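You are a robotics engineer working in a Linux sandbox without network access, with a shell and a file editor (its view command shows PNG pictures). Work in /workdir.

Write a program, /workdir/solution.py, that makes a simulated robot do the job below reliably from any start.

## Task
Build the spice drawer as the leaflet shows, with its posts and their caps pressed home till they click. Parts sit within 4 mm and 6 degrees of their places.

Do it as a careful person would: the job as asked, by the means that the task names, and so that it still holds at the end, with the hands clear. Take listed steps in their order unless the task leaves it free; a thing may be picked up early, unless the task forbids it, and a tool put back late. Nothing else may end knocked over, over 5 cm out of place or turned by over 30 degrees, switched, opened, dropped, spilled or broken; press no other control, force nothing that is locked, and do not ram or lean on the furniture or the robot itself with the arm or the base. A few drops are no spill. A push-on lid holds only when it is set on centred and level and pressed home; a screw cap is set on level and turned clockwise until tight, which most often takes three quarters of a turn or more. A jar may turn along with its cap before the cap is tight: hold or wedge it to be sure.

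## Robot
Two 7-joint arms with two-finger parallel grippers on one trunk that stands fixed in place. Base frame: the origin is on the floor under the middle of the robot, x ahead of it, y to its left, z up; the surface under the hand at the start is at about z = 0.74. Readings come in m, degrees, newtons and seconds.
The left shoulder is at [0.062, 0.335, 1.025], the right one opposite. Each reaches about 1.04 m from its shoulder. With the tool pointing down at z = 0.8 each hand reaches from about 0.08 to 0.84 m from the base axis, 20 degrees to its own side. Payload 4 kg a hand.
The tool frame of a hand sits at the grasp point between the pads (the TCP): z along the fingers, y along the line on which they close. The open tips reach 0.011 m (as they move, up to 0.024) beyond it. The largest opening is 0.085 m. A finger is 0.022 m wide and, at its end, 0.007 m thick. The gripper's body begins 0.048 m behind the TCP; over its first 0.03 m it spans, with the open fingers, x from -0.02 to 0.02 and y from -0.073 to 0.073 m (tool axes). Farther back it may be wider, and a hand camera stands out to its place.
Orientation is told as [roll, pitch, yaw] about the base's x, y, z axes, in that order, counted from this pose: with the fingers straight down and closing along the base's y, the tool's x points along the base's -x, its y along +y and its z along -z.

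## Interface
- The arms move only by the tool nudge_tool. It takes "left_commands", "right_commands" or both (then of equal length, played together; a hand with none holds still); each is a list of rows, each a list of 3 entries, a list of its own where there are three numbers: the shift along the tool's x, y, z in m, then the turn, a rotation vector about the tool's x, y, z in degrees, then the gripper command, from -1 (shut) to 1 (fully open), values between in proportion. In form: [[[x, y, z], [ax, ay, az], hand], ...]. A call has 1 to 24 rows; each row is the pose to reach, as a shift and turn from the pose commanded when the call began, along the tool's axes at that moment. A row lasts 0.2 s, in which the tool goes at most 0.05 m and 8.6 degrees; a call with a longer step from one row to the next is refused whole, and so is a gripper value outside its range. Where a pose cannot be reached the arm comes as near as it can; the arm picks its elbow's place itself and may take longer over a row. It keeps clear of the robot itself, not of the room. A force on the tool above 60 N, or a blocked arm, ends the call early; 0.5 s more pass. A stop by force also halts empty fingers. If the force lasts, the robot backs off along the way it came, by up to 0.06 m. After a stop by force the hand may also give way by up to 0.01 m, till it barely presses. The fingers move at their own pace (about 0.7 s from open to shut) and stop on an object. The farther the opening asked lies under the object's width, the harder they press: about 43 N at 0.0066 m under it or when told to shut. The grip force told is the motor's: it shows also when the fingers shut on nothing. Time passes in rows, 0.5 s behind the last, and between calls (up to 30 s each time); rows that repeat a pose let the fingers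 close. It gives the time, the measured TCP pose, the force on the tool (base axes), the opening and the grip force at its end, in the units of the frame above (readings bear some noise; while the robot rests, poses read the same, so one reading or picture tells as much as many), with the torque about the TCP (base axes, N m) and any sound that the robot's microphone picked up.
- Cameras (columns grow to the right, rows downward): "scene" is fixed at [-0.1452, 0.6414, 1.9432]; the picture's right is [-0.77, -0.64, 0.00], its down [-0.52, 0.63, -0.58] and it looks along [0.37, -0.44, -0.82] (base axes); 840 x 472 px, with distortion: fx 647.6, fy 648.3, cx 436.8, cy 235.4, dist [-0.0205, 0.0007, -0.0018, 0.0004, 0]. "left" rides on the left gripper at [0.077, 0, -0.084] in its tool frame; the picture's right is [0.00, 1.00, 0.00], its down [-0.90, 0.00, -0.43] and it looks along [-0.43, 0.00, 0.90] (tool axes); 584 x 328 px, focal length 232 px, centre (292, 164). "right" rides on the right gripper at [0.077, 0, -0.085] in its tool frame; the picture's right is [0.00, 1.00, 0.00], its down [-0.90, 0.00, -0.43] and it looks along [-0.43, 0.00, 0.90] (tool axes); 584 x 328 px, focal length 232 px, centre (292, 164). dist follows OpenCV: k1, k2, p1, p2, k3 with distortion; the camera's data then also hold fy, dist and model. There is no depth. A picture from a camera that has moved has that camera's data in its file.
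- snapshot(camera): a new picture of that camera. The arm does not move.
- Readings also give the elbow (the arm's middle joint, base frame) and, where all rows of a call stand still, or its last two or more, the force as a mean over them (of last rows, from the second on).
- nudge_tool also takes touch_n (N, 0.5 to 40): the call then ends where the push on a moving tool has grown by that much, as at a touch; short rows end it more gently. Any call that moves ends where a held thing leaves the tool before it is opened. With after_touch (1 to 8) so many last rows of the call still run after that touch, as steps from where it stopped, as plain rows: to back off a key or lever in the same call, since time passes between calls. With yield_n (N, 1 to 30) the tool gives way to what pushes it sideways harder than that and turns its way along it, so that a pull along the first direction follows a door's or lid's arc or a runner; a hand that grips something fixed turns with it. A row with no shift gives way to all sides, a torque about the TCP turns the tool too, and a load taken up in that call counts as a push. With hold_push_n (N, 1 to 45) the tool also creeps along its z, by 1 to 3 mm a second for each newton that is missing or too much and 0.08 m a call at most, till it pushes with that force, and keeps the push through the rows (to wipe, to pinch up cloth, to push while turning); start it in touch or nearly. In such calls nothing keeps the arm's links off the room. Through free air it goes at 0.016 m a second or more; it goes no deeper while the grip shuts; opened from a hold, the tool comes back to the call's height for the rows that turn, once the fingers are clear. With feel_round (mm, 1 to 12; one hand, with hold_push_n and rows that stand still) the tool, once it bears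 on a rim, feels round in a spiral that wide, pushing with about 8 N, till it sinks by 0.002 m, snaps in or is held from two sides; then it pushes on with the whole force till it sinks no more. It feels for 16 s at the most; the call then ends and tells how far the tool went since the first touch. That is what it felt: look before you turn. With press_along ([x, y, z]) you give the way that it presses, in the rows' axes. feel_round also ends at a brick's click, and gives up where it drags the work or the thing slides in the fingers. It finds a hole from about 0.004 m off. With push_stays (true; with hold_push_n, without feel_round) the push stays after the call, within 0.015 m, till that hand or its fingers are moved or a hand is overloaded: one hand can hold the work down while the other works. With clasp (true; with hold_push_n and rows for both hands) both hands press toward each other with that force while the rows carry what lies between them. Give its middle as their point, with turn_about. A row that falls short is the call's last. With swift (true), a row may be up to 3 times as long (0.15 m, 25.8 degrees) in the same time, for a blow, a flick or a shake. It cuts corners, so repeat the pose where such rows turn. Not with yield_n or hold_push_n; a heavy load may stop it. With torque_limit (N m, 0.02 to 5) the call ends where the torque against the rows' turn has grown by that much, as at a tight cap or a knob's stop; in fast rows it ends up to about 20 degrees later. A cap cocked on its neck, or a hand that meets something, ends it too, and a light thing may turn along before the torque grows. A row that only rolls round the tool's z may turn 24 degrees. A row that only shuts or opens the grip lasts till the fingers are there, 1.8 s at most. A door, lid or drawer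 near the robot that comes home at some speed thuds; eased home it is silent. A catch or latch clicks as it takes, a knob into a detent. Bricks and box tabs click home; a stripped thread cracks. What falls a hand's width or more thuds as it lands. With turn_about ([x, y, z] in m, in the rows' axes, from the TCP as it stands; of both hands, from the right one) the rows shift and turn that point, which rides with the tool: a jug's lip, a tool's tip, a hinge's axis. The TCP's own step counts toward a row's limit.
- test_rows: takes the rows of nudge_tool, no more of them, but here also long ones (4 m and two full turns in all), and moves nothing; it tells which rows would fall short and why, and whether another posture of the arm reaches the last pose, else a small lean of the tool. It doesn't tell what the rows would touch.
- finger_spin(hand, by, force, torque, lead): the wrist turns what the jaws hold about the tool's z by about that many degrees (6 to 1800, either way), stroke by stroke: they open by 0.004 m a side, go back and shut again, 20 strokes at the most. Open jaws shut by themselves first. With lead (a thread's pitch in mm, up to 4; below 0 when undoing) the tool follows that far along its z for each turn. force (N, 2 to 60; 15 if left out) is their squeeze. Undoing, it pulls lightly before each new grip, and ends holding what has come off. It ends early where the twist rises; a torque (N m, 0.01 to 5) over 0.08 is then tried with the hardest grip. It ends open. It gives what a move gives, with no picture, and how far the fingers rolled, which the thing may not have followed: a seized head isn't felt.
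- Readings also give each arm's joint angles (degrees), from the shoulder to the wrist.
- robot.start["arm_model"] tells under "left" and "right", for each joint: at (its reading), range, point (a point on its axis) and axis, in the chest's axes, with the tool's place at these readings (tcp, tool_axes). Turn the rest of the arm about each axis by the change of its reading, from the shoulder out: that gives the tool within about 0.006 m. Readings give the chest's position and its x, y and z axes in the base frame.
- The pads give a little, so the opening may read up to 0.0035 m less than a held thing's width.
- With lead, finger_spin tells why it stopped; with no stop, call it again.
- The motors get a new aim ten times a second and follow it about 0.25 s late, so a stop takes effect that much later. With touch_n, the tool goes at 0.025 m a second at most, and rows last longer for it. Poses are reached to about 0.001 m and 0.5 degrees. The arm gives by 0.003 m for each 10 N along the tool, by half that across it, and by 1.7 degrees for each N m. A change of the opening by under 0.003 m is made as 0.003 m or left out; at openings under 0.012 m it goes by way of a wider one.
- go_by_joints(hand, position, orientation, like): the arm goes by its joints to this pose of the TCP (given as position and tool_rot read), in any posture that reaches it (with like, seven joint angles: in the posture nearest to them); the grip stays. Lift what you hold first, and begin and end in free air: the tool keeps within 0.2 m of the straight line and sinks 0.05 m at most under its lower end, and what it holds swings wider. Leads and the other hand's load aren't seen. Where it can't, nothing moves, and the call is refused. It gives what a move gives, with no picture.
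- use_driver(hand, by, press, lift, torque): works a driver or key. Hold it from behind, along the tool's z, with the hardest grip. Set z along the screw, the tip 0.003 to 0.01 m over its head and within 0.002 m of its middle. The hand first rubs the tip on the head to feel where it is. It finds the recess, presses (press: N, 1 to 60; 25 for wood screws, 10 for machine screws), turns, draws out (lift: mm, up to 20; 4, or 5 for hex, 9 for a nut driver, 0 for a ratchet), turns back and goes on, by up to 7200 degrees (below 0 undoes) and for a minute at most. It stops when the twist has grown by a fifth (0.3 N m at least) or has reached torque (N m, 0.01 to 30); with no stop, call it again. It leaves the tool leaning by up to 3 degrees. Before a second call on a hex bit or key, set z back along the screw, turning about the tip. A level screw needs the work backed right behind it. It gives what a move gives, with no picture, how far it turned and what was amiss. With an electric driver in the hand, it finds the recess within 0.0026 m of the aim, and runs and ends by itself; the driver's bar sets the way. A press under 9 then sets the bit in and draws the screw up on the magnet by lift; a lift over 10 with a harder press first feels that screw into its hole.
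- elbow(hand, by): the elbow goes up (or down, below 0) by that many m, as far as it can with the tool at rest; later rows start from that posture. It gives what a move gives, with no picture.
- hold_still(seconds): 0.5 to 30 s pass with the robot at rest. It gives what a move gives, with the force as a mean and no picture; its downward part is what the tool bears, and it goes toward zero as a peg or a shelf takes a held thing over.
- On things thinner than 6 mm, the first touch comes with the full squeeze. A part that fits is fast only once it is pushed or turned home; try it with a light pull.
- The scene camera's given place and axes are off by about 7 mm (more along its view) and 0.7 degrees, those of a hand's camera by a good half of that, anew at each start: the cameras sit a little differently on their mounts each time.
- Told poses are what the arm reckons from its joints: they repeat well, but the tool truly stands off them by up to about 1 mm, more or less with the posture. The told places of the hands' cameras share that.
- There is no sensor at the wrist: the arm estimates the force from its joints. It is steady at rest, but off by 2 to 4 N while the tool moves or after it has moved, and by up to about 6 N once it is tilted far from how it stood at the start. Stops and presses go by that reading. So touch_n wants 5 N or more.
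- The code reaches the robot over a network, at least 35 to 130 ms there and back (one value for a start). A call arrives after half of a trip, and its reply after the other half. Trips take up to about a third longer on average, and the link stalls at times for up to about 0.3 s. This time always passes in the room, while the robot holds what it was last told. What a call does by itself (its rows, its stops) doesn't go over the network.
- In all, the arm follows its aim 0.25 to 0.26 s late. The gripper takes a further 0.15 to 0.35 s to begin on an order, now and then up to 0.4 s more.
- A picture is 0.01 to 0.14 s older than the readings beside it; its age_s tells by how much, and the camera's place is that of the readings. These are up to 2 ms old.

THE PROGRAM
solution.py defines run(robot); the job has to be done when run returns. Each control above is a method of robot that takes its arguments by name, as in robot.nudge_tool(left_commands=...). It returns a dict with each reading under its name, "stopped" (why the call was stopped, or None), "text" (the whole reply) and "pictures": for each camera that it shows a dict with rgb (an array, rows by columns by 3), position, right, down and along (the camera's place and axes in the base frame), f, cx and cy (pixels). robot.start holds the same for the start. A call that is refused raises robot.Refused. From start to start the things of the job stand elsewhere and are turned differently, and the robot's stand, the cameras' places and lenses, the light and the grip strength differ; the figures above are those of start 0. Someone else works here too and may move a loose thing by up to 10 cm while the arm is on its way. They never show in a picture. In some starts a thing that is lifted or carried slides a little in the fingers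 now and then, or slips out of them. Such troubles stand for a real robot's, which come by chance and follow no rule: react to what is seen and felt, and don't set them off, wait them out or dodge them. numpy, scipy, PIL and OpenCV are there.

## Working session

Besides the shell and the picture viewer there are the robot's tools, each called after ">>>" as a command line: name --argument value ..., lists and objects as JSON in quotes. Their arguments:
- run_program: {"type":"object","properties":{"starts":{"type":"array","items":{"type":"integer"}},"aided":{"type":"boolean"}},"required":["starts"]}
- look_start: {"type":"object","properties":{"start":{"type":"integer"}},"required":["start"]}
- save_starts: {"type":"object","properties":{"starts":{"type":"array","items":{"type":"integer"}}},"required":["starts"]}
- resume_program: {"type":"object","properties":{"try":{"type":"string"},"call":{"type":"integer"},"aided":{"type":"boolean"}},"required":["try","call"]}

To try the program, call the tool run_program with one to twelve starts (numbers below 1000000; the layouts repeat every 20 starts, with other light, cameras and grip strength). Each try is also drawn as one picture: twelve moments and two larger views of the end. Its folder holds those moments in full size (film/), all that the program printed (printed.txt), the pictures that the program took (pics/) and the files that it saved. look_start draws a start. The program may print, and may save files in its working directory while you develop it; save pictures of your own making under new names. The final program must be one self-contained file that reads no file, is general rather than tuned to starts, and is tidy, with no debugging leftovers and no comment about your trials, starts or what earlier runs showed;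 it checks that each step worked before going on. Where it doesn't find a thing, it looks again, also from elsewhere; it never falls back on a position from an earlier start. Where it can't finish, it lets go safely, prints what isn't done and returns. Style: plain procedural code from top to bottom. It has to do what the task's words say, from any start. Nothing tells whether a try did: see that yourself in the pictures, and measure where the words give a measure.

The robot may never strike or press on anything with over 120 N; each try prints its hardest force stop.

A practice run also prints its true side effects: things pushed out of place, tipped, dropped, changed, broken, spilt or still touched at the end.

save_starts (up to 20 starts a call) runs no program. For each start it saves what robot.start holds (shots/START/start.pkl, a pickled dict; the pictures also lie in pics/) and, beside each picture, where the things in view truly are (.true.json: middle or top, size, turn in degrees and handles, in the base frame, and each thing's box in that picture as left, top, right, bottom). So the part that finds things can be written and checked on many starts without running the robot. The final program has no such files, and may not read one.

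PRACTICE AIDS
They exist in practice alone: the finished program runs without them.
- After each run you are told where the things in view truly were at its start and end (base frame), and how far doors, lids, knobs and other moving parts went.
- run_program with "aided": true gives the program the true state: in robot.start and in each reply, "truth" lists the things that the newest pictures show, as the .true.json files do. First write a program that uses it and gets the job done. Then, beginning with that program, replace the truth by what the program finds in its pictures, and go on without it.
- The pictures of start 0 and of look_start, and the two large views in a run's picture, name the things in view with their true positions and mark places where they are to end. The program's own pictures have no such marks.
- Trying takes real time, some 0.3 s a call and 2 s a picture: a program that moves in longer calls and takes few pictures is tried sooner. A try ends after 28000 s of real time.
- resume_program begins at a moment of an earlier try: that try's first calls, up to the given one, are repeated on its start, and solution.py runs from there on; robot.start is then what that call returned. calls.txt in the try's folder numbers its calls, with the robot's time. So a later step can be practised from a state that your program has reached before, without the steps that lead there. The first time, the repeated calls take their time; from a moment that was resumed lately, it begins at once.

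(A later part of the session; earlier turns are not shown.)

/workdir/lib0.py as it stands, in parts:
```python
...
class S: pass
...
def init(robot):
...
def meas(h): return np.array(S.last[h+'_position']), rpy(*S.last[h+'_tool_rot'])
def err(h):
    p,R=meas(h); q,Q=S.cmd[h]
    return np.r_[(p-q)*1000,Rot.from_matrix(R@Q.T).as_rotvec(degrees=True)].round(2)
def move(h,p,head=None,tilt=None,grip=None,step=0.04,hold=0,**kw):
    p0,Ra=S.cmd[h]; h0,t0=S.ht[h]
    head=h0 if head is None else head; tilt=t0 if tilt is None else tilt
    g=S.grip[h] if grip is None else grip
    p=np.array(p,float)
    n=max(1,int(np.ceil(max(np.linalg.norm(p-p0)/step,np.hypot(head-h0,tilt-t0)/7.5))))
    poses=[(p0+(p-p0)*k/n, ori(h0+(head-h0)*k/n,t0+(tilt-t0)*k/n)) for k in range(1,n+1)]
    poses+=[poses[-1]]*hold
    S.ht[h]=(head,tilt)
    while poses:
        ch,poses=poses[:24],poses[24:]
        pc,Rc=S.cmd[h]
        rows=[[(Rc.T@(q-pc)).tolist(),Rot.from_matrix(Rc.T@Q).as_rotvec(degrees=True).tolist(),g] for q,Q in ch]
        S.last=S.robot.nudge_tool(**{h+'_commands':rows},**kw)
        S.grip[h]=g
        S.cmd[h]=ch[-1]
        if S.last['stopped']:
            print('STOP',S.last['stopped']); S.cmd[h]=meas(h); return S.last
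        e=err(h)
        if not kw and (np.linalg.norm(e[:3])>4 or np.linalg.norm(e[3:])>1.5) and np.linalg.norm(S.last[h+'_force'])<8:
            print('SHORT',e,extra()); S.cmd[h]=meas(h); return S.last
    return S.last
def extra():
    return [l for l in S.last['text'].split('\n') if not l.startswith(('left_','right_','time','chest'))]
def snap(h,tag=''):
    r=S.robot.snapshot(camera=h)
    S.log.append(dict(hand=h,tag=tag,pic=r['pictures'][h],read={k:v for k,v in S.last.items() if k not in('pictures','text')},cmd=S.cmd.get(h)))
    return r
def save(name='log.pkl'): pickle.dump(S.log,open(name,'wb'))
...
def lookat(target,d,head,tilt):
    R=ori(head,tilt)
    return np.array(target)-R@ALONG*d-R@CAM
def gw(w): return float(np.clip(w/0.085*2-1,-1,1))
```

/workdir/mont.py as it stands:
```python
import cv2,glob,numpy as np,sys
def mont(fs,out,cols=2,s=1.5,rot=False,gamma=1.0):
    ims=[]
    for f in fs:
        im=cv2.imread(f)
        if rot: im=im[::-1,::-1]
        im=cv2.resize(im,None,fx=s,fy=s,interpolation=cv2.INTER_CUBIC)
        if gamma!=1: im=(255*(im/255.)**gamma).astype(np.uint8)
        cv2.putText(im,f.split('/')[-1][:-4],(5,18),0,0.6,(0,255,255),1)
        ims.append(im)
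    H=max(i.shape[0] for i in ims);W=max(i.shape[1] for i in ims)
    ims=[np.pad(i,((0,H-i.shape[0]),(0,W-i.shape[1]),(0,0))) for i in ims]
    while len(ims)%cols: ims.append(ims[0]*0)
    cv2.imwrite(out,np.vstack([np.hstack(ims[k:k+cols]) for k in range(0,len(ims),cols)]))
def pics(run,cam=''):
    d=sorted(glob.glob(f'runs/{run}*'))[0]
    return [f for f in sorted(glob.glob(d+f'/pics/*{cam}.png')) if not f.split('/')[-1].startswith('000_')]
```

View /workdir/v/a.png

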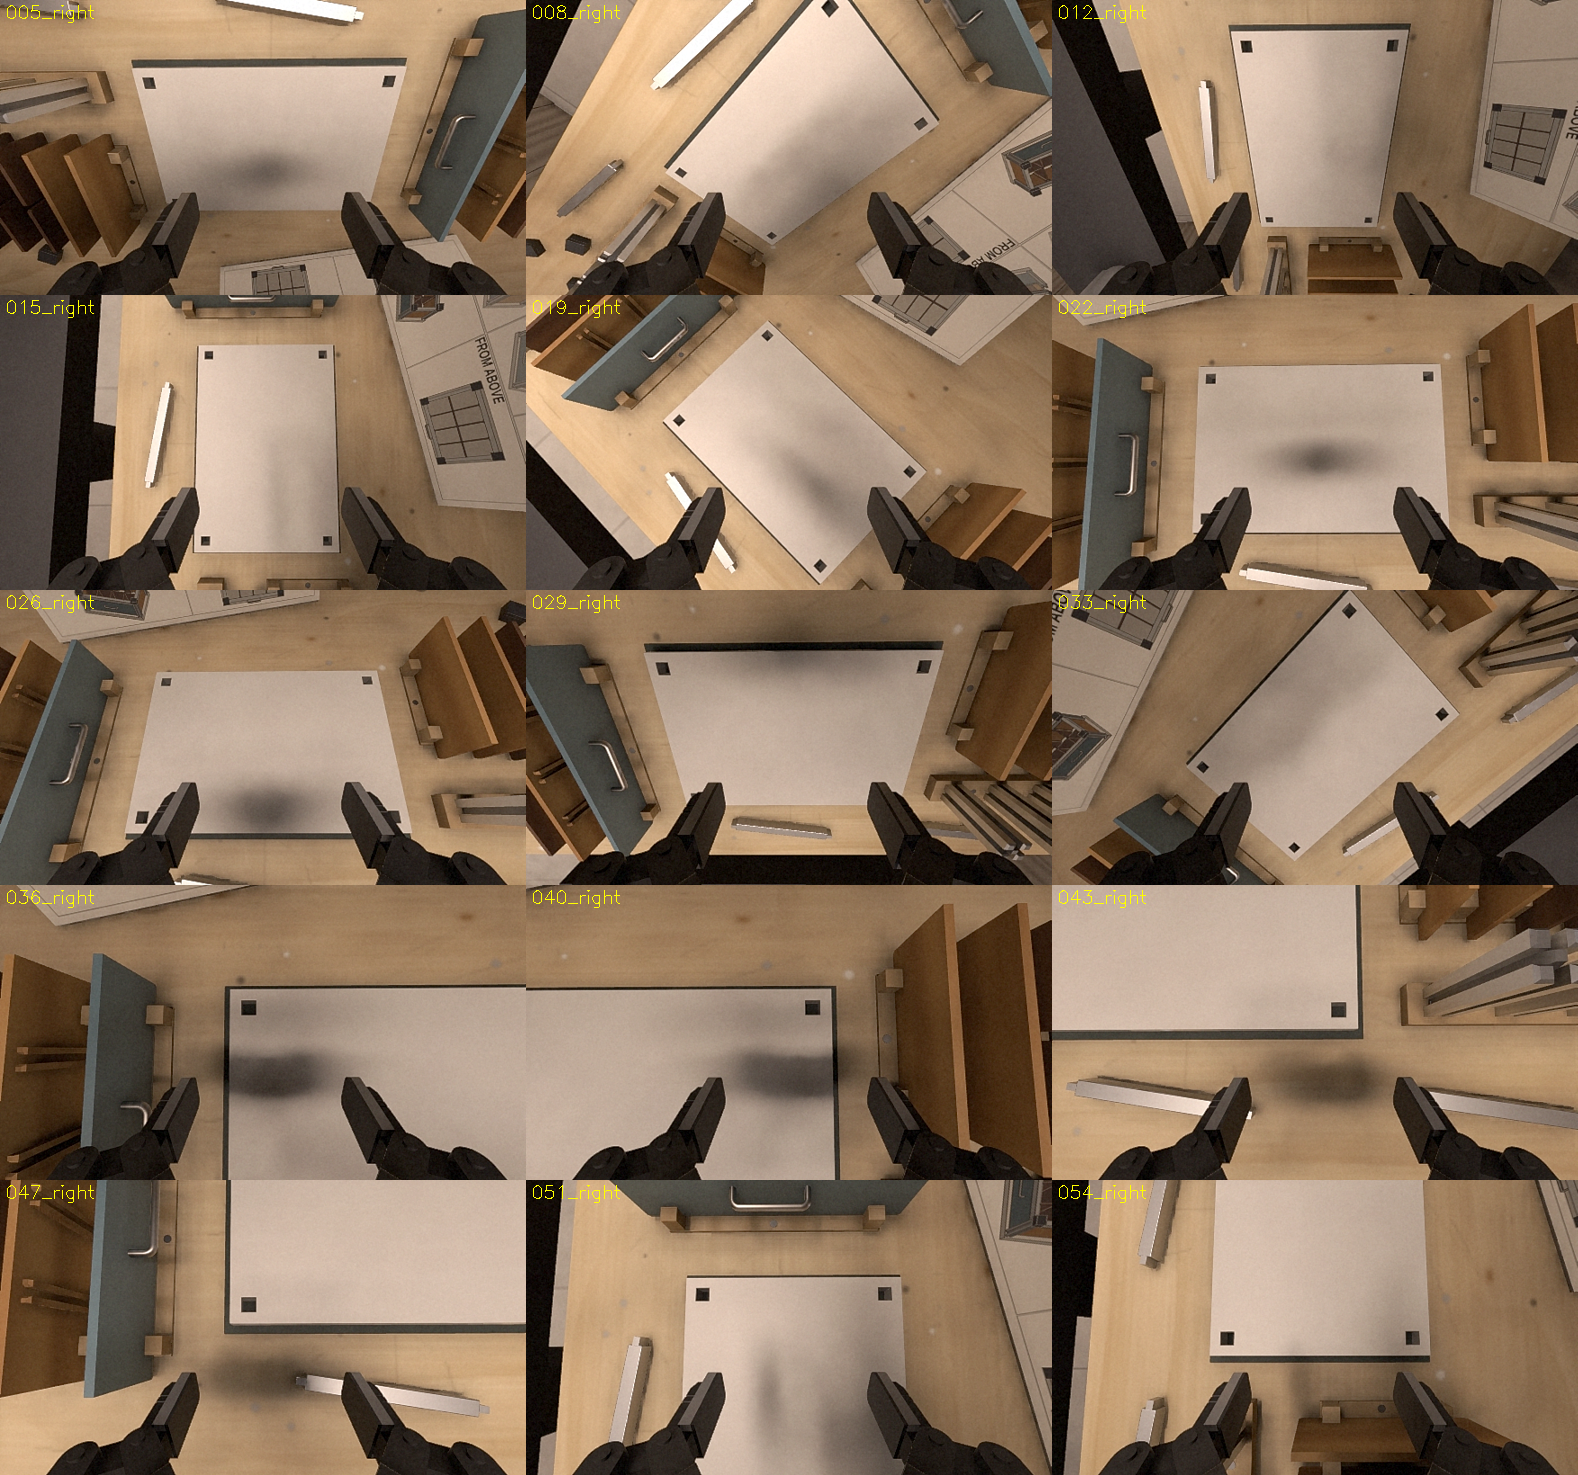

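```bash
cd /workdir; cat > vis0.py <<'EOF'
import numpy as np, cv2, pickle, glob
from scipy.spatial.transform import Rotation as Rot
from scipy.optimize import least_squares
np.set_printoptions(precision=3,suppress=True,linewidth=170)
def load(run,name='log.pkl'): return pickle.load(open(sorted(glob.glob(f'runs/{run}*'))[0]+'/'+name,'rb'))
def T6(v):
    T=np.eye(4); T[:3,:3]=Rot.from_rotvec(v[3:]).as_matrix(); T[:3,3]=v[:3]; return T
def Tz(x,y,z,yaw): return T6([x,y,z,0,0,np.radians(yaw)])
def told(pic):
    T=np.eye(4); T[:3,:3]=Rot.from_matrix(np.column_stack([pic['right'],pic['down'],pic['along']])).as_matrix(); T[:3,3]=pic['position']; return T
def ap(T,p): return p@T[:3,:3].T+T[:3,3]
def proj(T,pic,p):
    q=(p-T[:3,3])@T[:3,:3]
    return q[:,:2]/np.maximum(q[:,2:],1e-3)*pic['f']+[pic['cx']-0.5,pic['cy']-0.5]
def rect(cx,cy,z,a,b):
    c=[(cx-a,cy-b,z),(cx+a,cy-b,z),(cx+a,cy+b,z),(cx-a,cy+b,z)]
    return [(c[i],c[(i+1)%4]) for i in range(4)]
def sample(segs,ns):
    P=[];D=[]
    for (a,b),n in zip(segs,ns):
        a=np.array(a);b=np.array(b)
        t=(np.arange(n)+1)/(n+1)
        P.append(a+np.outer(t,b-a)); D.append(np.tile((b-a)/np.linalg.norm(b-a),(n,1)))
    return np.vstack(P),np.vstack(D)
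def find(img,uv,nrm,r):
    s=np.arange(-r-1,r+1.01,0.5)
    tan=np.c_[-nrm[:,1],nrm[:,0]]
    prof=0
    for k in (-1,0,1):
        m=(uv[:,None]+s[None,:,None]*nrm[:,None]+k*tan[:,None]).astype(np.float32)
        prof=prof+cv2.remap(img,m[...,0],m[...,1],cv2.INTER_CUBIC,borderMode=cv2.BORDER_REPLICATE)/3
    g=np.linalg.norm(prof[:,2:]-prof[:,:-2],axis=2); s=s[1:-1]
    w=g[:,1:-1]*np.exp(-0.5*(s[1:-1]/r)**2)*((g[:,1:-1]>=g[:,2:])&(g[:,1:-1]>=g[:,:-2]))
    i=w.argmax(1)+1; k=np.arange(len(i))
    a,b,c=g[k,i-1],g[k,i],g[k,i+1]
    off=s[i]+0.25*(a-c)/np.minimum(a-2*b+c,-1e-6)
    return off,w.max(1)
EOF
cat > cal0.py <<'EOF'
from vis0 import *
import sys
log=load('005')
def model(d):
    hx,hy,hs,bx,by=d
    segs=rect(0,0,0,bx,by); ns=[12]*4
    for a in(-1,1):
        for b in(-1,1): segs+=rect(a*hx,b*hy,0,hs,hs); ns+=[3]*4
    return sample(segs,ns)
for hand in('right','left'):
    L=[e for e in log if e['hand']==hand]
    imgs=[cv2.GaussianBlur(e['pic']['rgb'].astype(np.float32),(0,0),0.6) for e in L]
    x=np.r_[np.zeros(6),0.485,0,0.759,0,0,-np.pi/2,0.135,0.085,0.0063,0.152,0.102]
    for r in(12,8,6,4,3,2,2,2):
        obs=[]
        P,D=model(x[12:]); Tb=T6(x[6:12])
        for e,img in zip(L,imgs):
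            T=told(e['pic'])@T6(x[:6]); uv=proj(T,e['pic'],ap(Tb,P)); u2=proj(T,e['pic'],ap(Tb,P+1e-3*D))
            t=u2-uv; t/=np.linalg.norm(t,axis=1)[:,None]; n=np.c_[t[:,1],-t[:,0]]
            off,w=find(img,uv,n,r)
            ok=(w>8)&(uv[:,0]>3)&(uv[:,0]<580)&(uv[:,1]>3)&(uv[:,1]<324)&~((uv[:,1]>205)&(abs(uv[:,0]-292)>75))
            obs.append((ok,uv+off[:,None]*n,n))
        def res(y,split=False):
            if r>3: y=np.r_[y[:12],x[12:]]
            P,D=model(y[12:]); W=ap(T6(y[6:12]),P)
            out=[((proj(told(e['pic'])@T6(y[:6]),e['pic'],W)-q)*n).sum(1)[ok] for e,(ok,q,n) in zip(L,obs)]
            return out if split else np.concatenate(out)
        s=least_squares(res,x,loss='cauchy',f_scale=r/4,x_scale=1e-3); x=s.x
    print(hand,'cam mm',x[:3]*1e3,'deg',np.degrees(x[3:6]),'\n bottom',x[6:9]*1e3,np.degrees(x[9:12]),'dims',x[12:]*1e3)
    print(' med res',np.array([np.median(abs(v)) for v in res(x,True)]))
    # per view shift
    P,D=model(x[12:]); W=ap(T6(x[6:12]),P)
    out=[]
    for e,(ok,q,n) in zip(L,obs):
        f=lambda y:np.r_[((proj(told(e['pic'])@T6(x[:6]),e['pic'],W+y[:3])-q)*n).sum(1)[ok],y[:3]*300]
        s=least_squares(f,np.zeros(3),loss='cauchy',f_scale=0.4,x_scale=1e-3); out.append(np.r_[s.x*1e3,np.median(abs(s.fun))])
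    print(np.array(out).T)
    pickle.dump(x[:6],open(f'cal_0_{hand}.pkl','wb'))
    R0=np.diag([-1.,1,-1]); M=[]
    for e in L:
        T=np.eye(4); T[:3,:3]=Rot.from_euler('xyz',e['read'][hand+'_tool_rot'],degrees=True).as_matrix()@R0; T[:3,3]=e['read'][hand+'_position']
        m=np.linalg.inv(T)@told(e['pic']); M.append(np.r_[m[:3,3]*1e3,Rot.from_matrix(m[:3,:3]).as_euler('xyz',degrees=True)])
    print(' mount',np.mean(M,0),np.std(M,0))
print(log[0]['pic']['position'],log[0]['pic']['right'],log[0]['pic'].keys())
EOF
python3 cal0.py
```

```text
right cam mm [-2.789 -4.975 -3.574] deg [-0.03  -0.596  0.232] 
 bottom [484.69   -0.026 760.161] [ -0.017  -0.106 -89.97 ] dims [136.027  85.971   6.337 151.996 101.954]
 med res [0.073 0.108 0.104 0.175 0.117 0.113 0.093 0.27  0.135 0.072 0.068 0.11  0.123 0.123 0.117]
[[ 0.018 -0.032  0.114 -0.051 -0.117  0.044  0.038  0.075  0.089 -0.149 -0.23  -0.202 -0.089 -0.14  -0.042]
 [ 0.005  0.103 -0.073 -0.085  0.195 -0.055  0.077 -0.325  0.049 -0.053  0.049  0.165 -0.146 -0.017  0.002]
 [-0.025  0.271 -0.041 -0.374 -0.108  0.122  0.045  0.096 -0.119  0.542  0.482  1.119  1.16   0.189 -0.361]
 [ 0.072  0.061  0.068  0.145  0.077  0.093  0.058  0.076  0.089  0.05   0.069  0.071  0.084  0.076  0.078]]
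 mount [ 77.333  -0.128 -86.14  -25.473   0.024  89.97 ] [0.317 0.178 0.158 0.048 0.044 0.035]
left cam mm [ 0.59  -2.354  2.866] deg [ 0.054 -0.068  0.085] 
 bottom [485.012   0.095 758.697] [  0.028  -0.076 -89.912] dims [136.072  86.034   6.359 151.989 101.974]
 med res [0.118 0.105 0.134 0.118 0.104 0.106 0.123 0.091 0.176 0.102 0.093 0.247 0.093 0.13  0.132]
[[-0.131  0.074  0.028 -0.075 -0.074 -0.005  0.077  0.086  0.311 -0.27  -0.271 -0.156  0.013 -0.128  0.01 ]
 [-0.086 -0.069  0.167 -0.069  0.152  0.151 -0.097 -0.042 -0.015  0.11  -0.08   0.157 -0.011 -0.085 -0.072]
 [-0.035  0.162 -0.091 -0.274 -0.007 -0.086  0.19   0.021  0.119  0.606  0.346  0.241  0.213 -0.056 -0.04 ]
 [ 0.077  0.062  0.105  0.097  0.065  0.115  0.063  0.097  0.106  0.088  0.095  0.104  0.072  0.104  0.081]]
 mount [ 76.915   0.19  -84.776 -25.455   0.017  89.994] [0.298 0.238 0.19  0.032 0.052 0.029]
[ 0.369 -0.001  1.005] [-0.001  1.    -0.001] dict_keys(['position', 'right', 'down', 'along', 'f', 'cx', 'cy', 'age_s', 'rgb'])
```

```bash
cd /workdir; cat >> vis0.py <<'EOF'
import json
def fpic(path):
    d=json.load(open(path.replace('.png','.json'))); d['rgb']=cv2.imread(path)[:,:,::-1].copy(); return d
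def rectify(pic,cal,o,u,v,w,h,res=0.1,grid=5,gamma=0.7):
    """plane through o, picture's right u, up v; half sizes in mm"""
    T=told(pic)@T6(cal)
    a=np.arange(-w,w+1e-6,res); b=np.arange(h,-h-1e-6,-res)
    P=np.array(o)+1e-3*(a[None,:,None]*np.array(u)+b[:,None,None]*np.array(v))
    m=proj(T,pic,P.reshape(-1,3)).reshape(len(b),len(a),2).astype(np.float32)
    im=cv2.remap(pic['rgb'],m[...,0],m[...,1],cv2.INTER_CUBIC)[:,:,::-1]
    im=np.ascontiguousarray((255*(im/255.)**gamma).astype(np.uint8))
    if grid:
        for g in np.arange(-(w//grid)*grid,w+.1,grid):
            x=int(round((g+w)/res)); 
            for k in np.arange(-(h//grid)*grid,h+.1,grid): cv2.circle(im,(x,int(round((h-k)/res))),1,(0,255,0),-1)
            if round(g/grid)%2==0: cv2.putText(im,'%d'%g,(x-8,12),0,0.4,(0,255,255),1)
        for k in np.arange(-(h//grid)*grid,h+.1,grid):
            if round(k/grid)%2==0: cv2.putText(im,'%d'%k,(0,int(round((h-k)/res))+4),0,0.4,(0,255,255),1)
    return im
def tile(ims,out,cols=3):
    H=max(i.shape[0] for i in ims);W=max(i.shape[1] for i in ims)
    ims=[np.pad(i,((0,H-i.shape[0]+2),(0,W-i.shape[1]+2),(0,0))) for i in ims]
    while len(ims)%cols: ims.append(ims[0]*0)
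    cv2.imwrite(out,np.vstack([np.hstack(ims[k:k+cols]) for k in range(0,len(ims),cols)]))
def cal0(h): return pickle.load(open(f'cal_0_{h}.pkl','rb'))
EOF
python3 -c "
from vis0 import *
p=fpic('runs/004_start0/pics/006_right.png'); c=cal0('right')
tile([rectify(p,c,[0.35,-0.42,0.752],[1,0,0],[0,1,0],90,90,0.3,10),rectify(fpic('runs/004_start0/pics/003_right.png'),c,[0.405,-0.22,0.848],[1,0,0],[0,1,0],30,30,0.1,2)],'v/a.png',2)"
```

```text
(no output)
```

View /workdir/v/a.png

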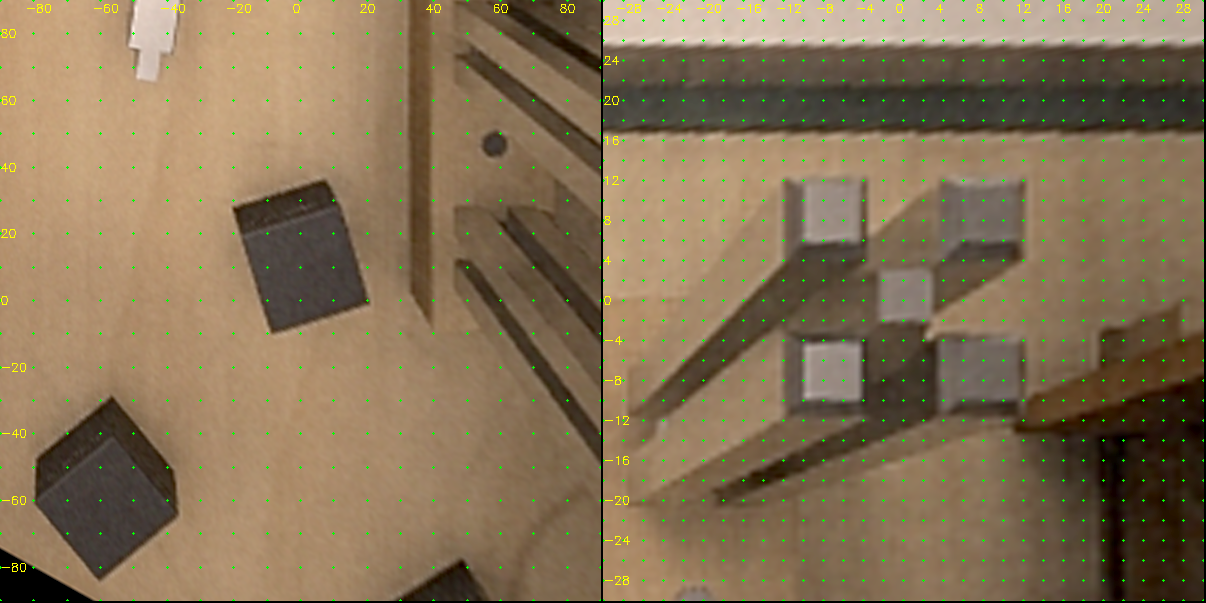

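```bash
cd /workdir; cat >> lib0.py <<'EOF'
def rep(h,tag=''):
    r=S.last; print(tag,'p',np.array(r[h+'_position'])*1000,'rot',r[h+'_tool_rot'],'F',r[h+'_force'],'M',r[h+'_moment'],'w',r[h+'_gripper_width'],r[h+'_finger_force'],[e for e in extra() if 'joints allow' not in e])
EOF
cat > ex1.py <<'EOF'
def run(robot):
    init(robot)
    h='right'; o='left'
    move(o,[0.45,0.2,1.05])
    move(o,lookat([0.5,-0.1,0.99],0.2,-90,90),-90,90); rep(o)
    move(h,[0.5,-0.13,1.05],0,0)
    move(h,[0.5,-0.1,0.95],-80,0); move(h,[0.5,-0.1,0.95],-90,0); rep(h)
    for w in (0.085,0.045,0.025,0.0):
        move(h,S.cmd[h][0],grip=gw(w)); rep(h,'open'); snap(o,'grip'); snap(h,'own')
    move(h,[0.5,-0.1,0.95],0,0); snap(o,'gripside')
    # post
    move(h,[0.405,-0.22,0.9],0,30,grip=gw(0.042)); snap(h,'above post')
    move(h,[0.405,-0.22,0.84]); snap(h,'at post')
    move(h,S.cmd[h][0],grip=-1); rep(h,'grip'); snap(h,'held')
    move(h,[0.405,-0.22,0.87],step=0.01); rep(h,'lift')
    move(h,[0.405,-0.22,0.98]); 
    move(h,[0.5,-0.0,1.08]); snap(o,'post side');snap(h,'post own')
    move(h,[0.571,-0.136,0.9]); snap(h,'over hole')
    move(h,[0.571,-0.136,0.86]); snap(h,'over hole'); rep(h)
    move(h,[0.571,-0.136,0.838],touch_n=8,step=0.004); rep(h,'touch')
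    R=S.cmd[h][1]
    r=move(h,S.cmd[h][0],hold=12,hold_push_n=35,press_along=(R.T@[0,0,-1]).tolist()); rep(h,'press')
    S.cmd[h]=meas(h)
    move(h,S.cmd[h][0]+[0,0,0.002]); rep(h,'relax')
    move(h,S.cmd[h][0],grip=gw(0.045)); rep(h,'open'); snap(h,'placed')
    move(h,S.cmd[h][0]+[0,0,0.04]); snap(h,'placed')
    # cap
    c=np.array([0.3525,-0.4095,0.74])
    move(h,c+[0,0,0.2],108,0)
    move(h,c+[0,0,0.05],grip=gw(0.05)); snap(h,'cap')
    move(h,c+[0,0,0.025],touch_n=8); rep(h)
    move(h,S.cmd[h][0],grip=-1); rep(h,'grip'); snap(h,'cap held')
    move(h,c+[0,0,0.2])
    move(h,[0.5,-0.05,1.02],90,80); rep(h); snap(o,'cap under')
    move(h,[0.5,-0.03,1.04],90,100); rep(h); snap(o,'cap under')
    move(h,[0.5,-0.02,1.06],30,20); rep(h); snap(o,'cap side'); snap(h,'cap own')
    save()
EOF
cat lib0.py ex1.py > solution.py
```

```text
(no output)
```

>>> run_program --starts '[0]'

```text
start 0: the program ran to its end; ended at 69 s after 55 calls; force stops 1, the hardest at 60 N; side effects: none; picture: runs/006_start0/film.png
truly, at the start (base frame, m): drawer bottom middle [0.485, 0.0, 0.751], turned -90.0 degrees; drawer front middle [0.465, 0.218, 0.777], turned 0.0 degrees; drawer back middle [0.465, 0.278, 0.777], turned -180.0 degrees; drawer side middle [0.545, -0.215, 0.777], turned 0.0 degrees; long rail middle [0.43, 0.392, 0.747], turned 0.0 degrees; short rail middle [0.323, 0.017, 0.747], turned -99.0 degrees; drawer side middle [0.545, -0.26, 0.777], turned 0.0 degrees; long rail middle [0.444, 0.482, 0.747], turned 179.0 degrees; short rail middle [0.315, -0.273, 0.747], turned 82.0 degrees; short divider middle [0.545, -0.305, 0.773], turned 0.0 degrees; short divider middle [0.545, -0.35, 0.773], turned 0.0 degrees; short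 divider middle [0.545, -0.395, 0.773], turned 0.0 degrees; long divider middle [0.465, 0.33, 0.773], turned 0.0 degrees; corner post middle [0.405, -0.22, 0.796], turned -90.0 degrees; corner post middle [0.405, -0.28, 0.796], turned -90.0 degrees; corner post middle [0.405, -0.34, 0.796], turned -90.0 degrees
truly, at the end (base frame, m): drawer bottom middle [0.483, -0.003, 0.751], turned -91.0 degrees; drawer front middle [0.465, 0.218, 0.777], turned 0.0 degrees; drawer back middle [0.465, 0.278, 0.777], turned -180.0 degrees; drawer side middle [0.545, -0.217, 0.777], turned 0.0 degrees; long rail middle [0.43, 0.392, 0.747], turned 0.0 degrees; short rail middle [0.323, 0.017, 0.747], turned -99.0 degrees; drawer side middle [0.545, -0.26, 0.777], turned 0.0 degrees; long rail middle [0.444, 0.482, 0.747], turned 179.0 degrees; short rail middle [0.315, -0.273, 0.747], turned 82.0 degrees; short divider middle [0.545, -0.305, 0.773], turned 0.0 degrees; short divider middle [0.545, -0.35, 0.773], turned 0.0 degrees; short divider middle [0.545, -0.395, 0.773], turned 0.0 degrees; long divider middle [0.465, 0.33, 0.773], turned 0.0 degrees; corner post middle [0.494, -0.005, 0.811], turned -91.0 degrees; corner post middle [0.405, -0.28, 0.796], turned -90.0 degrees; corner post middle [0.405, -0.34, 0.796], turned -90.0 degrees
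-0.1] M [-0.21, -0.05, -0.27] w 0.0452 0.1 []
open p [ 499.9 -100.2  949.8] rot [0.1, 0.1, 90.2] F [-0.5, 0.7, 0.4] M [-0.2, -0.09, -0.26] w 0.0252 0.0 []
open p [ 499.9 -100.2  949.8] rot [0.1, 0.1, 90.2] F [-0.5, 0.7, 0.5] M [-0.2, -0.09, -0.26] w 0.0 32.3 []
grip p [ 405.1 -220.   840.4] rot [0.2, 29.8, -179.9] F [-2.5, -1.6, -0.4] M [-0.02, -0.49, -0.04] w 0.0239 43.2 []
lift p [ 404.9 -220.6  870.3] rot [-0.1, 30.2, 179.9] F [-1.5, -2.3, -0.8] M [0.16, -0.35, 0.05] w 0.0239 42.4 []
STOP stopped in row 7 (right hand): the held thing left the tool; the commanded pose is now the measured one
 p [ 571.6 -136.9  860.3] rot [-0.1, 30.2, 180.0] F [-2.1, -2.1, 0.5] M [0.16, -0.43, 0.17] w 0.0 34.1 []
touch p [ 571.3 -136.9  838.2] rot [-0.1, 30.2, -180.0] F [-2.0, -1.2, 0.3] M [-0.05, -0.48, 0.11] w 0.0 34.3 []
press p [ 570.5 -136.1  782.5] rot [0.0, 31.2, -179.9] F [-13.1, -6.5, 35.2] M [-0.04, -0.22, -0.03] w 0.0 32.9 []
relax p [ 570.9 -136.1  782.6] rot [0.0, 30.1, -179.9] F [-11.2, -5.3, 31.3] M [-0.06, -0.3, -0.06] w 0.0 33.5 []
open p [ 570.3 -135.9  783.1] rot [0.0, 30.1, -179.9] F [-6.0, -3.0, 4.6] M [0.41, -0.53, -0.01] w 0.0447 0.4 []
SHORT [  1.9  -0.9 -19.    0.    1.   -0.2] ["right joints allow a turn about the tool's z of: [70.0, -280.0]"]
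STOP stopped in row 4 (right hand): the force on the tool passed its limit at 60 N (the readings are from after the stop); the commanded pose is now the measured one
STOP stopped in row 1 (right hand): the force on the tool changed by as much as was asked; the commanded pose now lies on the row's line, as far along as the tool got
 p [ 353.3 -409.4  829.1] rot [0.1, -0.1, -72.0] F [-1.7, -1.7, 4.7] M [0.19, -0.23, -0.27] w 0.0499 0.4 ['stops so far: 1, the hardest at 60 N', "stopped in row 1 (right hand): the force on the tool changed by as much as was asked; the commanded pose now lies on the row's line, as far along as the tool got"]
grip p [ 353.  -409.8  828.6] rot [-0.3, -0.1, -72.0] F [-1.0, -0.3, 0.3] M [0.04, -0.22, -0.22] w 0.0 22.4 ['stops so far: 1, the hardest at 60 N']
 p [ 501.8  -49.9 1017.2] rot [-4.8, 79.8, -94.7] F [1.1, 2.6, -0.6] M [0.35, -0.2, 0.14] w 0.0 22.1 ['stops so far: 1, the hardest at 60 N']
 p [ 502.3  -29.8 1037.6] rot [-176.8, 80.1, 93.2] F [0.8, 2.0, -0.9] M [0.44, -0.05, -0.16] w 0.0 22.2 ['stops so far: 1, the hardest at 60 N']
 p [ 502.9  -19.9 1057.8] rot [-0.4, 19.5, -149.9] F [-1.5, -1.4, -0.5] M [0.13, -0.23, 0.01] w 0.0 21.9 ['stops so far: 1, the hardest at 60 N']
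```

```bash
cd /workdir; python3 -c "
from mont import *
f=pics('006'); print(len(f))
mont(f[:12],'v/a.png',cols=3,s=1,gamma=0.6);mont(f[12:],'v/b.png',cols=3,s=1,gamma=0.6)"; cat runs/006*/printed.txt | head -12
```

```text
24
 p [500.2  -3.5 998.8] rot [-12.7, 90.0, 77.3] F [-1.0, 0.6, 0.5] M [0.15, -0.13, 0.44] w 0.0853 0.2 []
 p [ 499.9 -100.2  949.8] rot [0.1, 0.1, 90.1] F [-0.3, 1.0, 0.4] M [-0.25, -0.06, -0.27] w 0.0853 0.1 []
open p [ 499.9 -100.2  949.8] rot [0.1, 0.1, 90.2] F [-0.3, 0.9, 0.2] M [-0.23, -0.06, -0.27] w 0.0853 0.1 []
open p [ 499.9 -100.2  949.8] rot [0.1, 0.1, 90.2] F [-0.2, 0.8, -0.1] M [-0.21, -0.05, -0.27] w 0.0452 0.1 []
open p [ 499.9 -100.2  949.8] rot [0.1, 0.1, 90.2] F [-0.5, 0.7, 0.4] M [-0.2, -0.09, -0.26] w 0.0252 0.0 []
open p [ 499.9 -100.2  949.8] rot [0.1, 0.1, 90.2] F [-0.5, 0.7, 0.5] M [-0.2, -0.09, -0.26] w 0.0 32.3 []
grip p [ 405.1 -220.   840.4] rot [0.2, 29.8, -179.9] F [-2.5, -1.6, -0.4] M [-0.02, -0.49, -0.04] w 0.0239 43.2 []
lift p [ 404.9 -220.6  870.3] rot [-0.1, 30.2, 179.9] F [-1.5, -2.3, -0.8] M [0.16, -0.35, 0.05] w 0.0239 42.4 []
STOP stopped in row 7 (right hand): the held thing left the tool; the commanded pose is now the measured one
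 p [ 571.6 -136.9  860.3] rot [-0.1, 30.2, 180.0] F [-2.1, -2.1, 0.5] M [0.16, -0.43, 0.17] w 0.0 34.1 []
touch p [ 571.3 -136.9  838.2] rot [-0.1, 30.2, -180.0] F [-2.0, -1.2, 0.3] M [-0.05, -0.48, 0.11] w 0.0 34.3 []
press p [ 570.5 -136.1  782.5] rot [0.0, 31.2, -179.9] F [-13.1, -6.5, 35.2] M [-0.04, -0.22, -0.03] w 0.0 32.9 []
```

View /workdir/v/a.png

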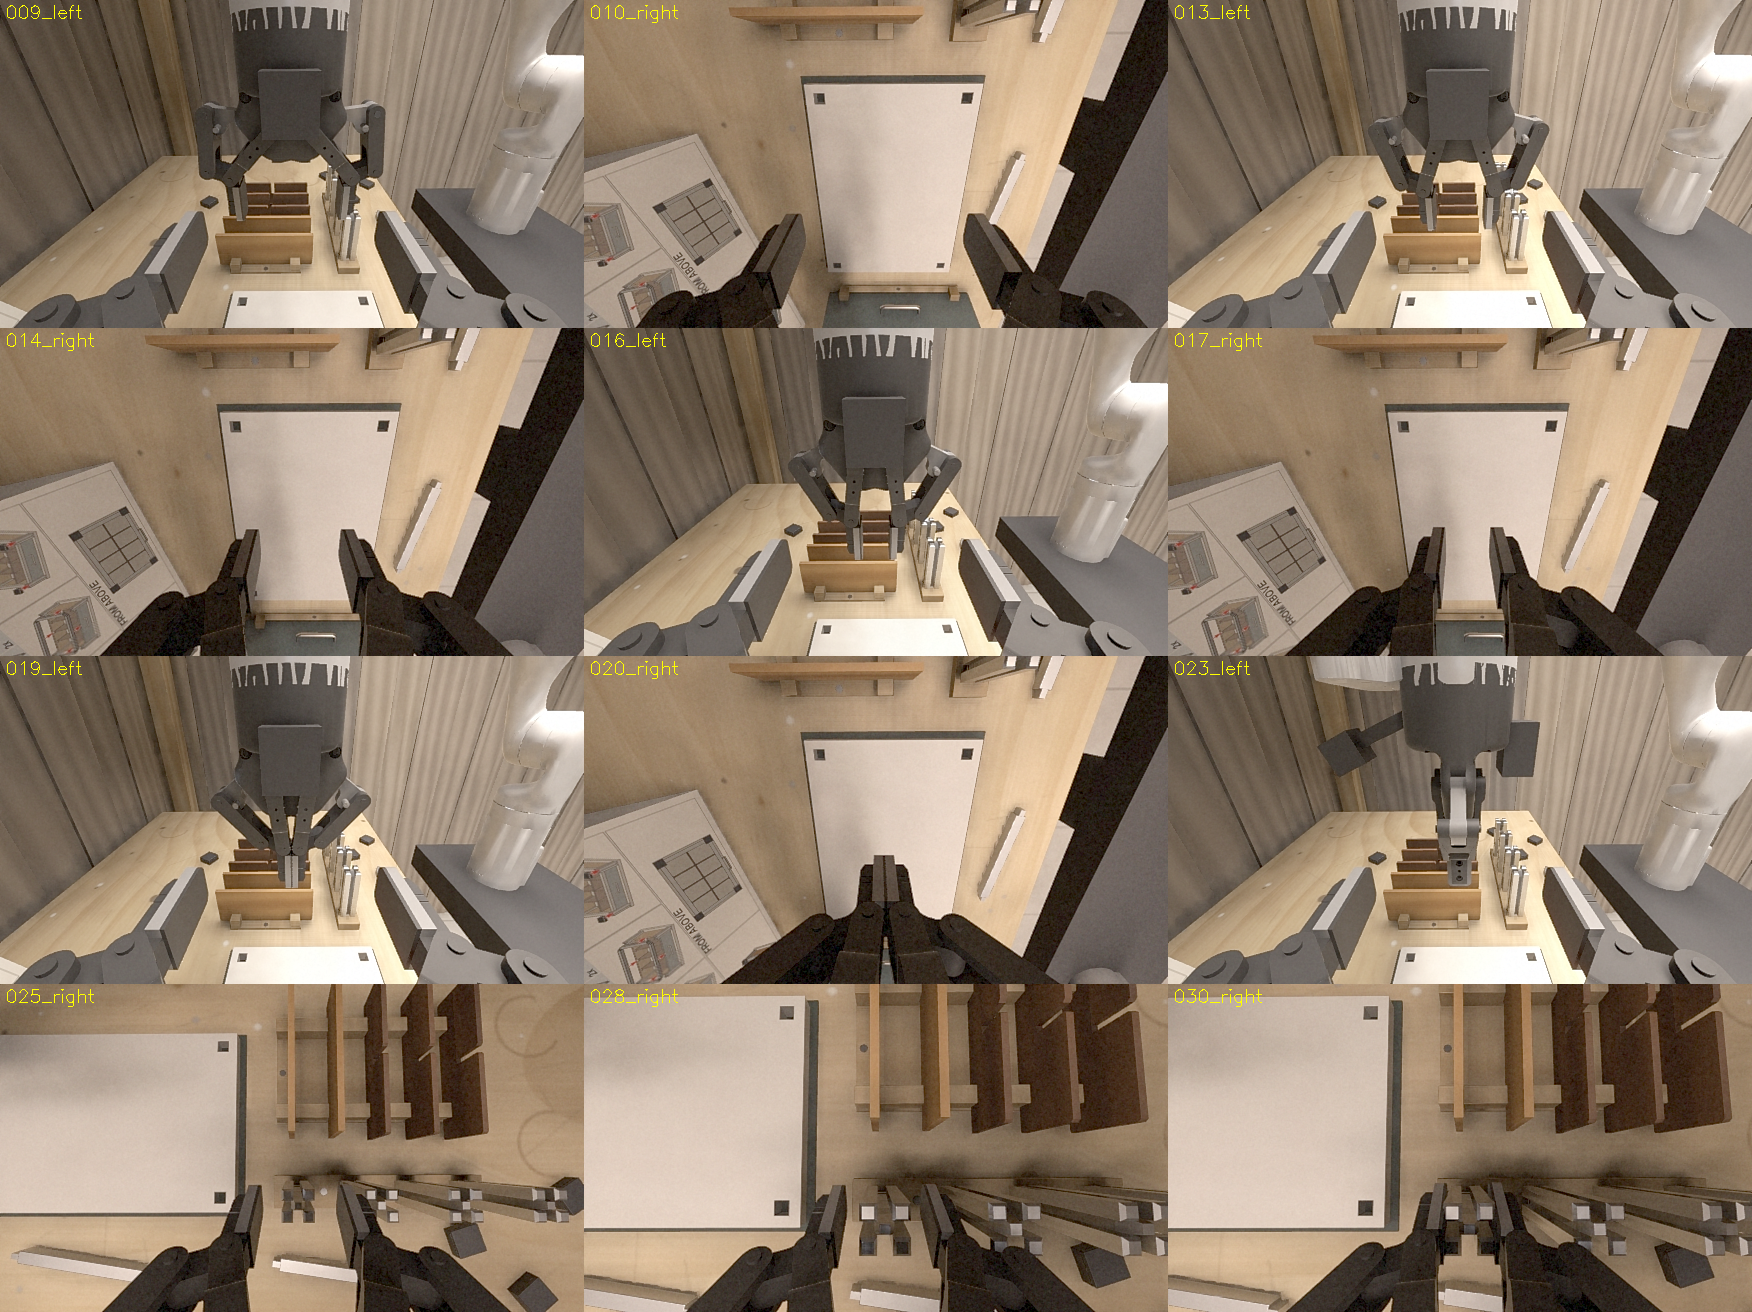

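View /workdir/v/b.png

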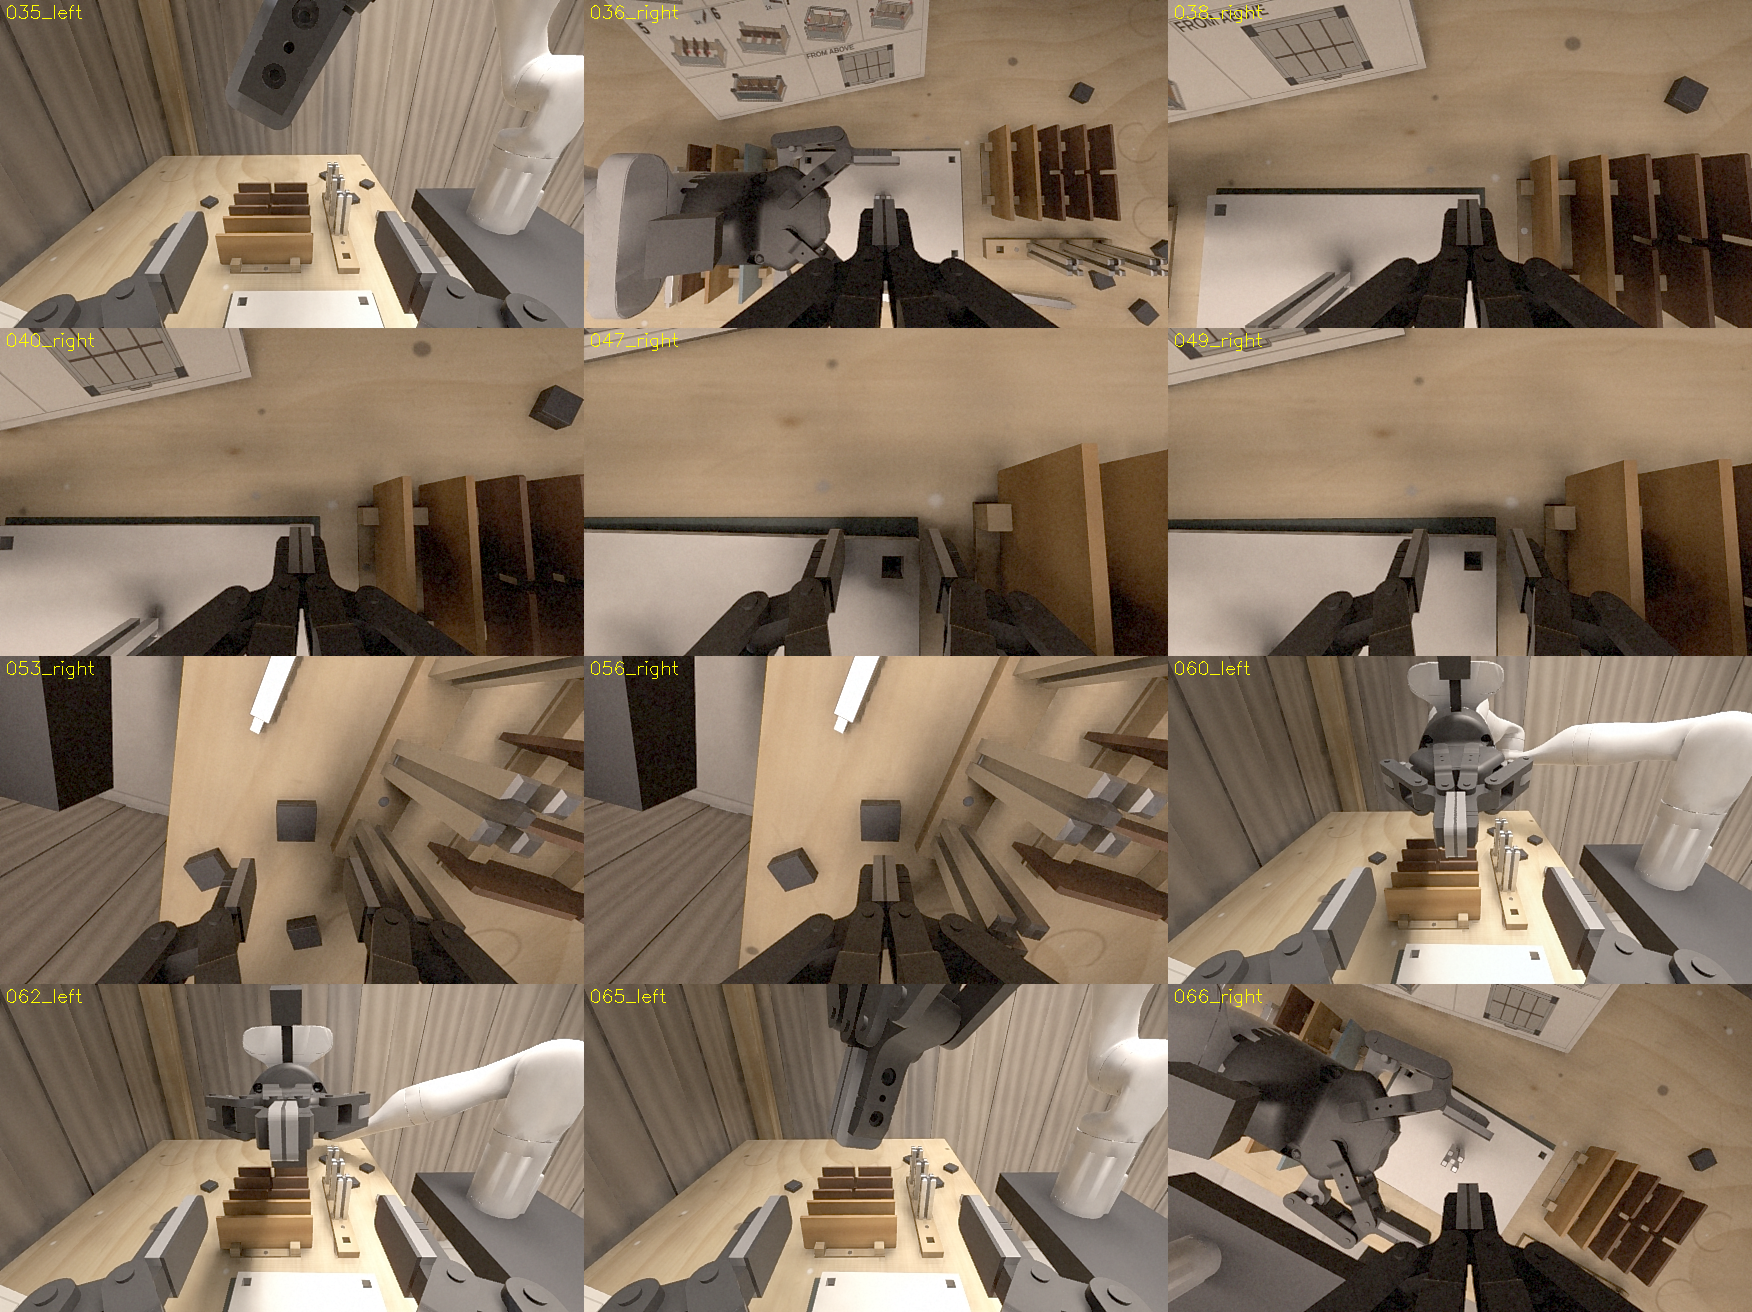

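```bash
cd /workdir; python3 -c "
from vis0 import *
L=load('006'); c=cal0('left')
g=[e for e in L if e['tag'] in('grip','gripside')]
o=np.array([0.5,-0.1,0.95+0.065])
tile([rectify(e['pic'],c,o+[0,0.011*(e['tag']=='grip'),0],[-1,0,0],[0,0,1],100 if e['tag']=='grip' else 130,100,0.4,10,0.6) for e in [g[0],g[1],g[3],g[4]]],'v/a.png',2)"
cat > ex1.py <<'EOF'
def run(robot):
    init(robot)
    h='right'; o='left'
    move(o,[0.45,0.25,1.05])
    move(o,lookat([0.5,-0.05,0.97],0.25,-90,90),-90,90); rep(o)
    move(h,[0.405,-0.22,1.0],0,30,grip=gw(0.042))
    move(h,[0.405,-0.22,0.84])
    move(h,S.cmd[h][0],grip=-1); rep(h,'grip')
    move(h,[0.405,-0.22,0.87],step=0.01); rep(h,'lift')
    move(h,[0.405,-0.22,0.98]); rep(h)
    move(h,[0.5,-0.06,1.04]); rep(h); snap(o,'post side');snap(h,'post own')
    if S.last[h+'_gripper_width']<0.01: return save()
    move(h,[0.571,-0.136,0.9]); snap(h,'over hole')
    move(h,[0.571,-0.136,0.86]); snap(h,'over hole'); rep(h)
    move(h,[0.571,-0.136,0.838],touch_n=8,step=0.004); rep(h,'touch')
    for k in range(8):
        move(h,S.cmd[h][0]-[0,0,0.002],touch_n=40); rep(h,'press'); print(err(h))
        if S.last[h+'_force'][2]>35 or 'click' in S.last['text']: break
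    move(h,meas(h)[0]); rep(h,'relax')
    move(h,S.cmd[h][0],grip=gw(0.045)); rep(h,'open'); snap(h,'placed')
    move(h,S.cmd[h][0]+[0,0,0.04]); snap(h,'placed')
    # cap
    c=np.array([0.2925,-0.4815,0.74])
    move(h,[0.5,-0.2,1.0]); move(h,c+[0,0,0.2],131,0)
    move(h,c+[0,0,0.05],grip=gw(0.05)); snap(h,'cap')
    move(h,c+[0,0,0.025],touch_n=8); rep(h)
    move(h,S.cmd[h][0],grip=-1); rep(h,'grip'); snap(h,'cap held')
    move(h,c+[0,0,0.25]); rep(h)
    move(h,[0.5,-0.03,1.04],90,80); rep(h); snap(o,'cap under')
    move(h,[0.5,0.0,1.04],90,95); rep(h); snap(o,'cap under')
    move(h,[0.5,-0.02,1.04],30,0); rep(h); snap(o,'cap side'); snap(h,'cap own')
    save()
EOF
sed -i "s/print('STOP',S.last\['stopped'\])/print('STOP',extra())/" lib0.py
cat lib0.py ex1.py > solution.py
```

```text
(no output)
```

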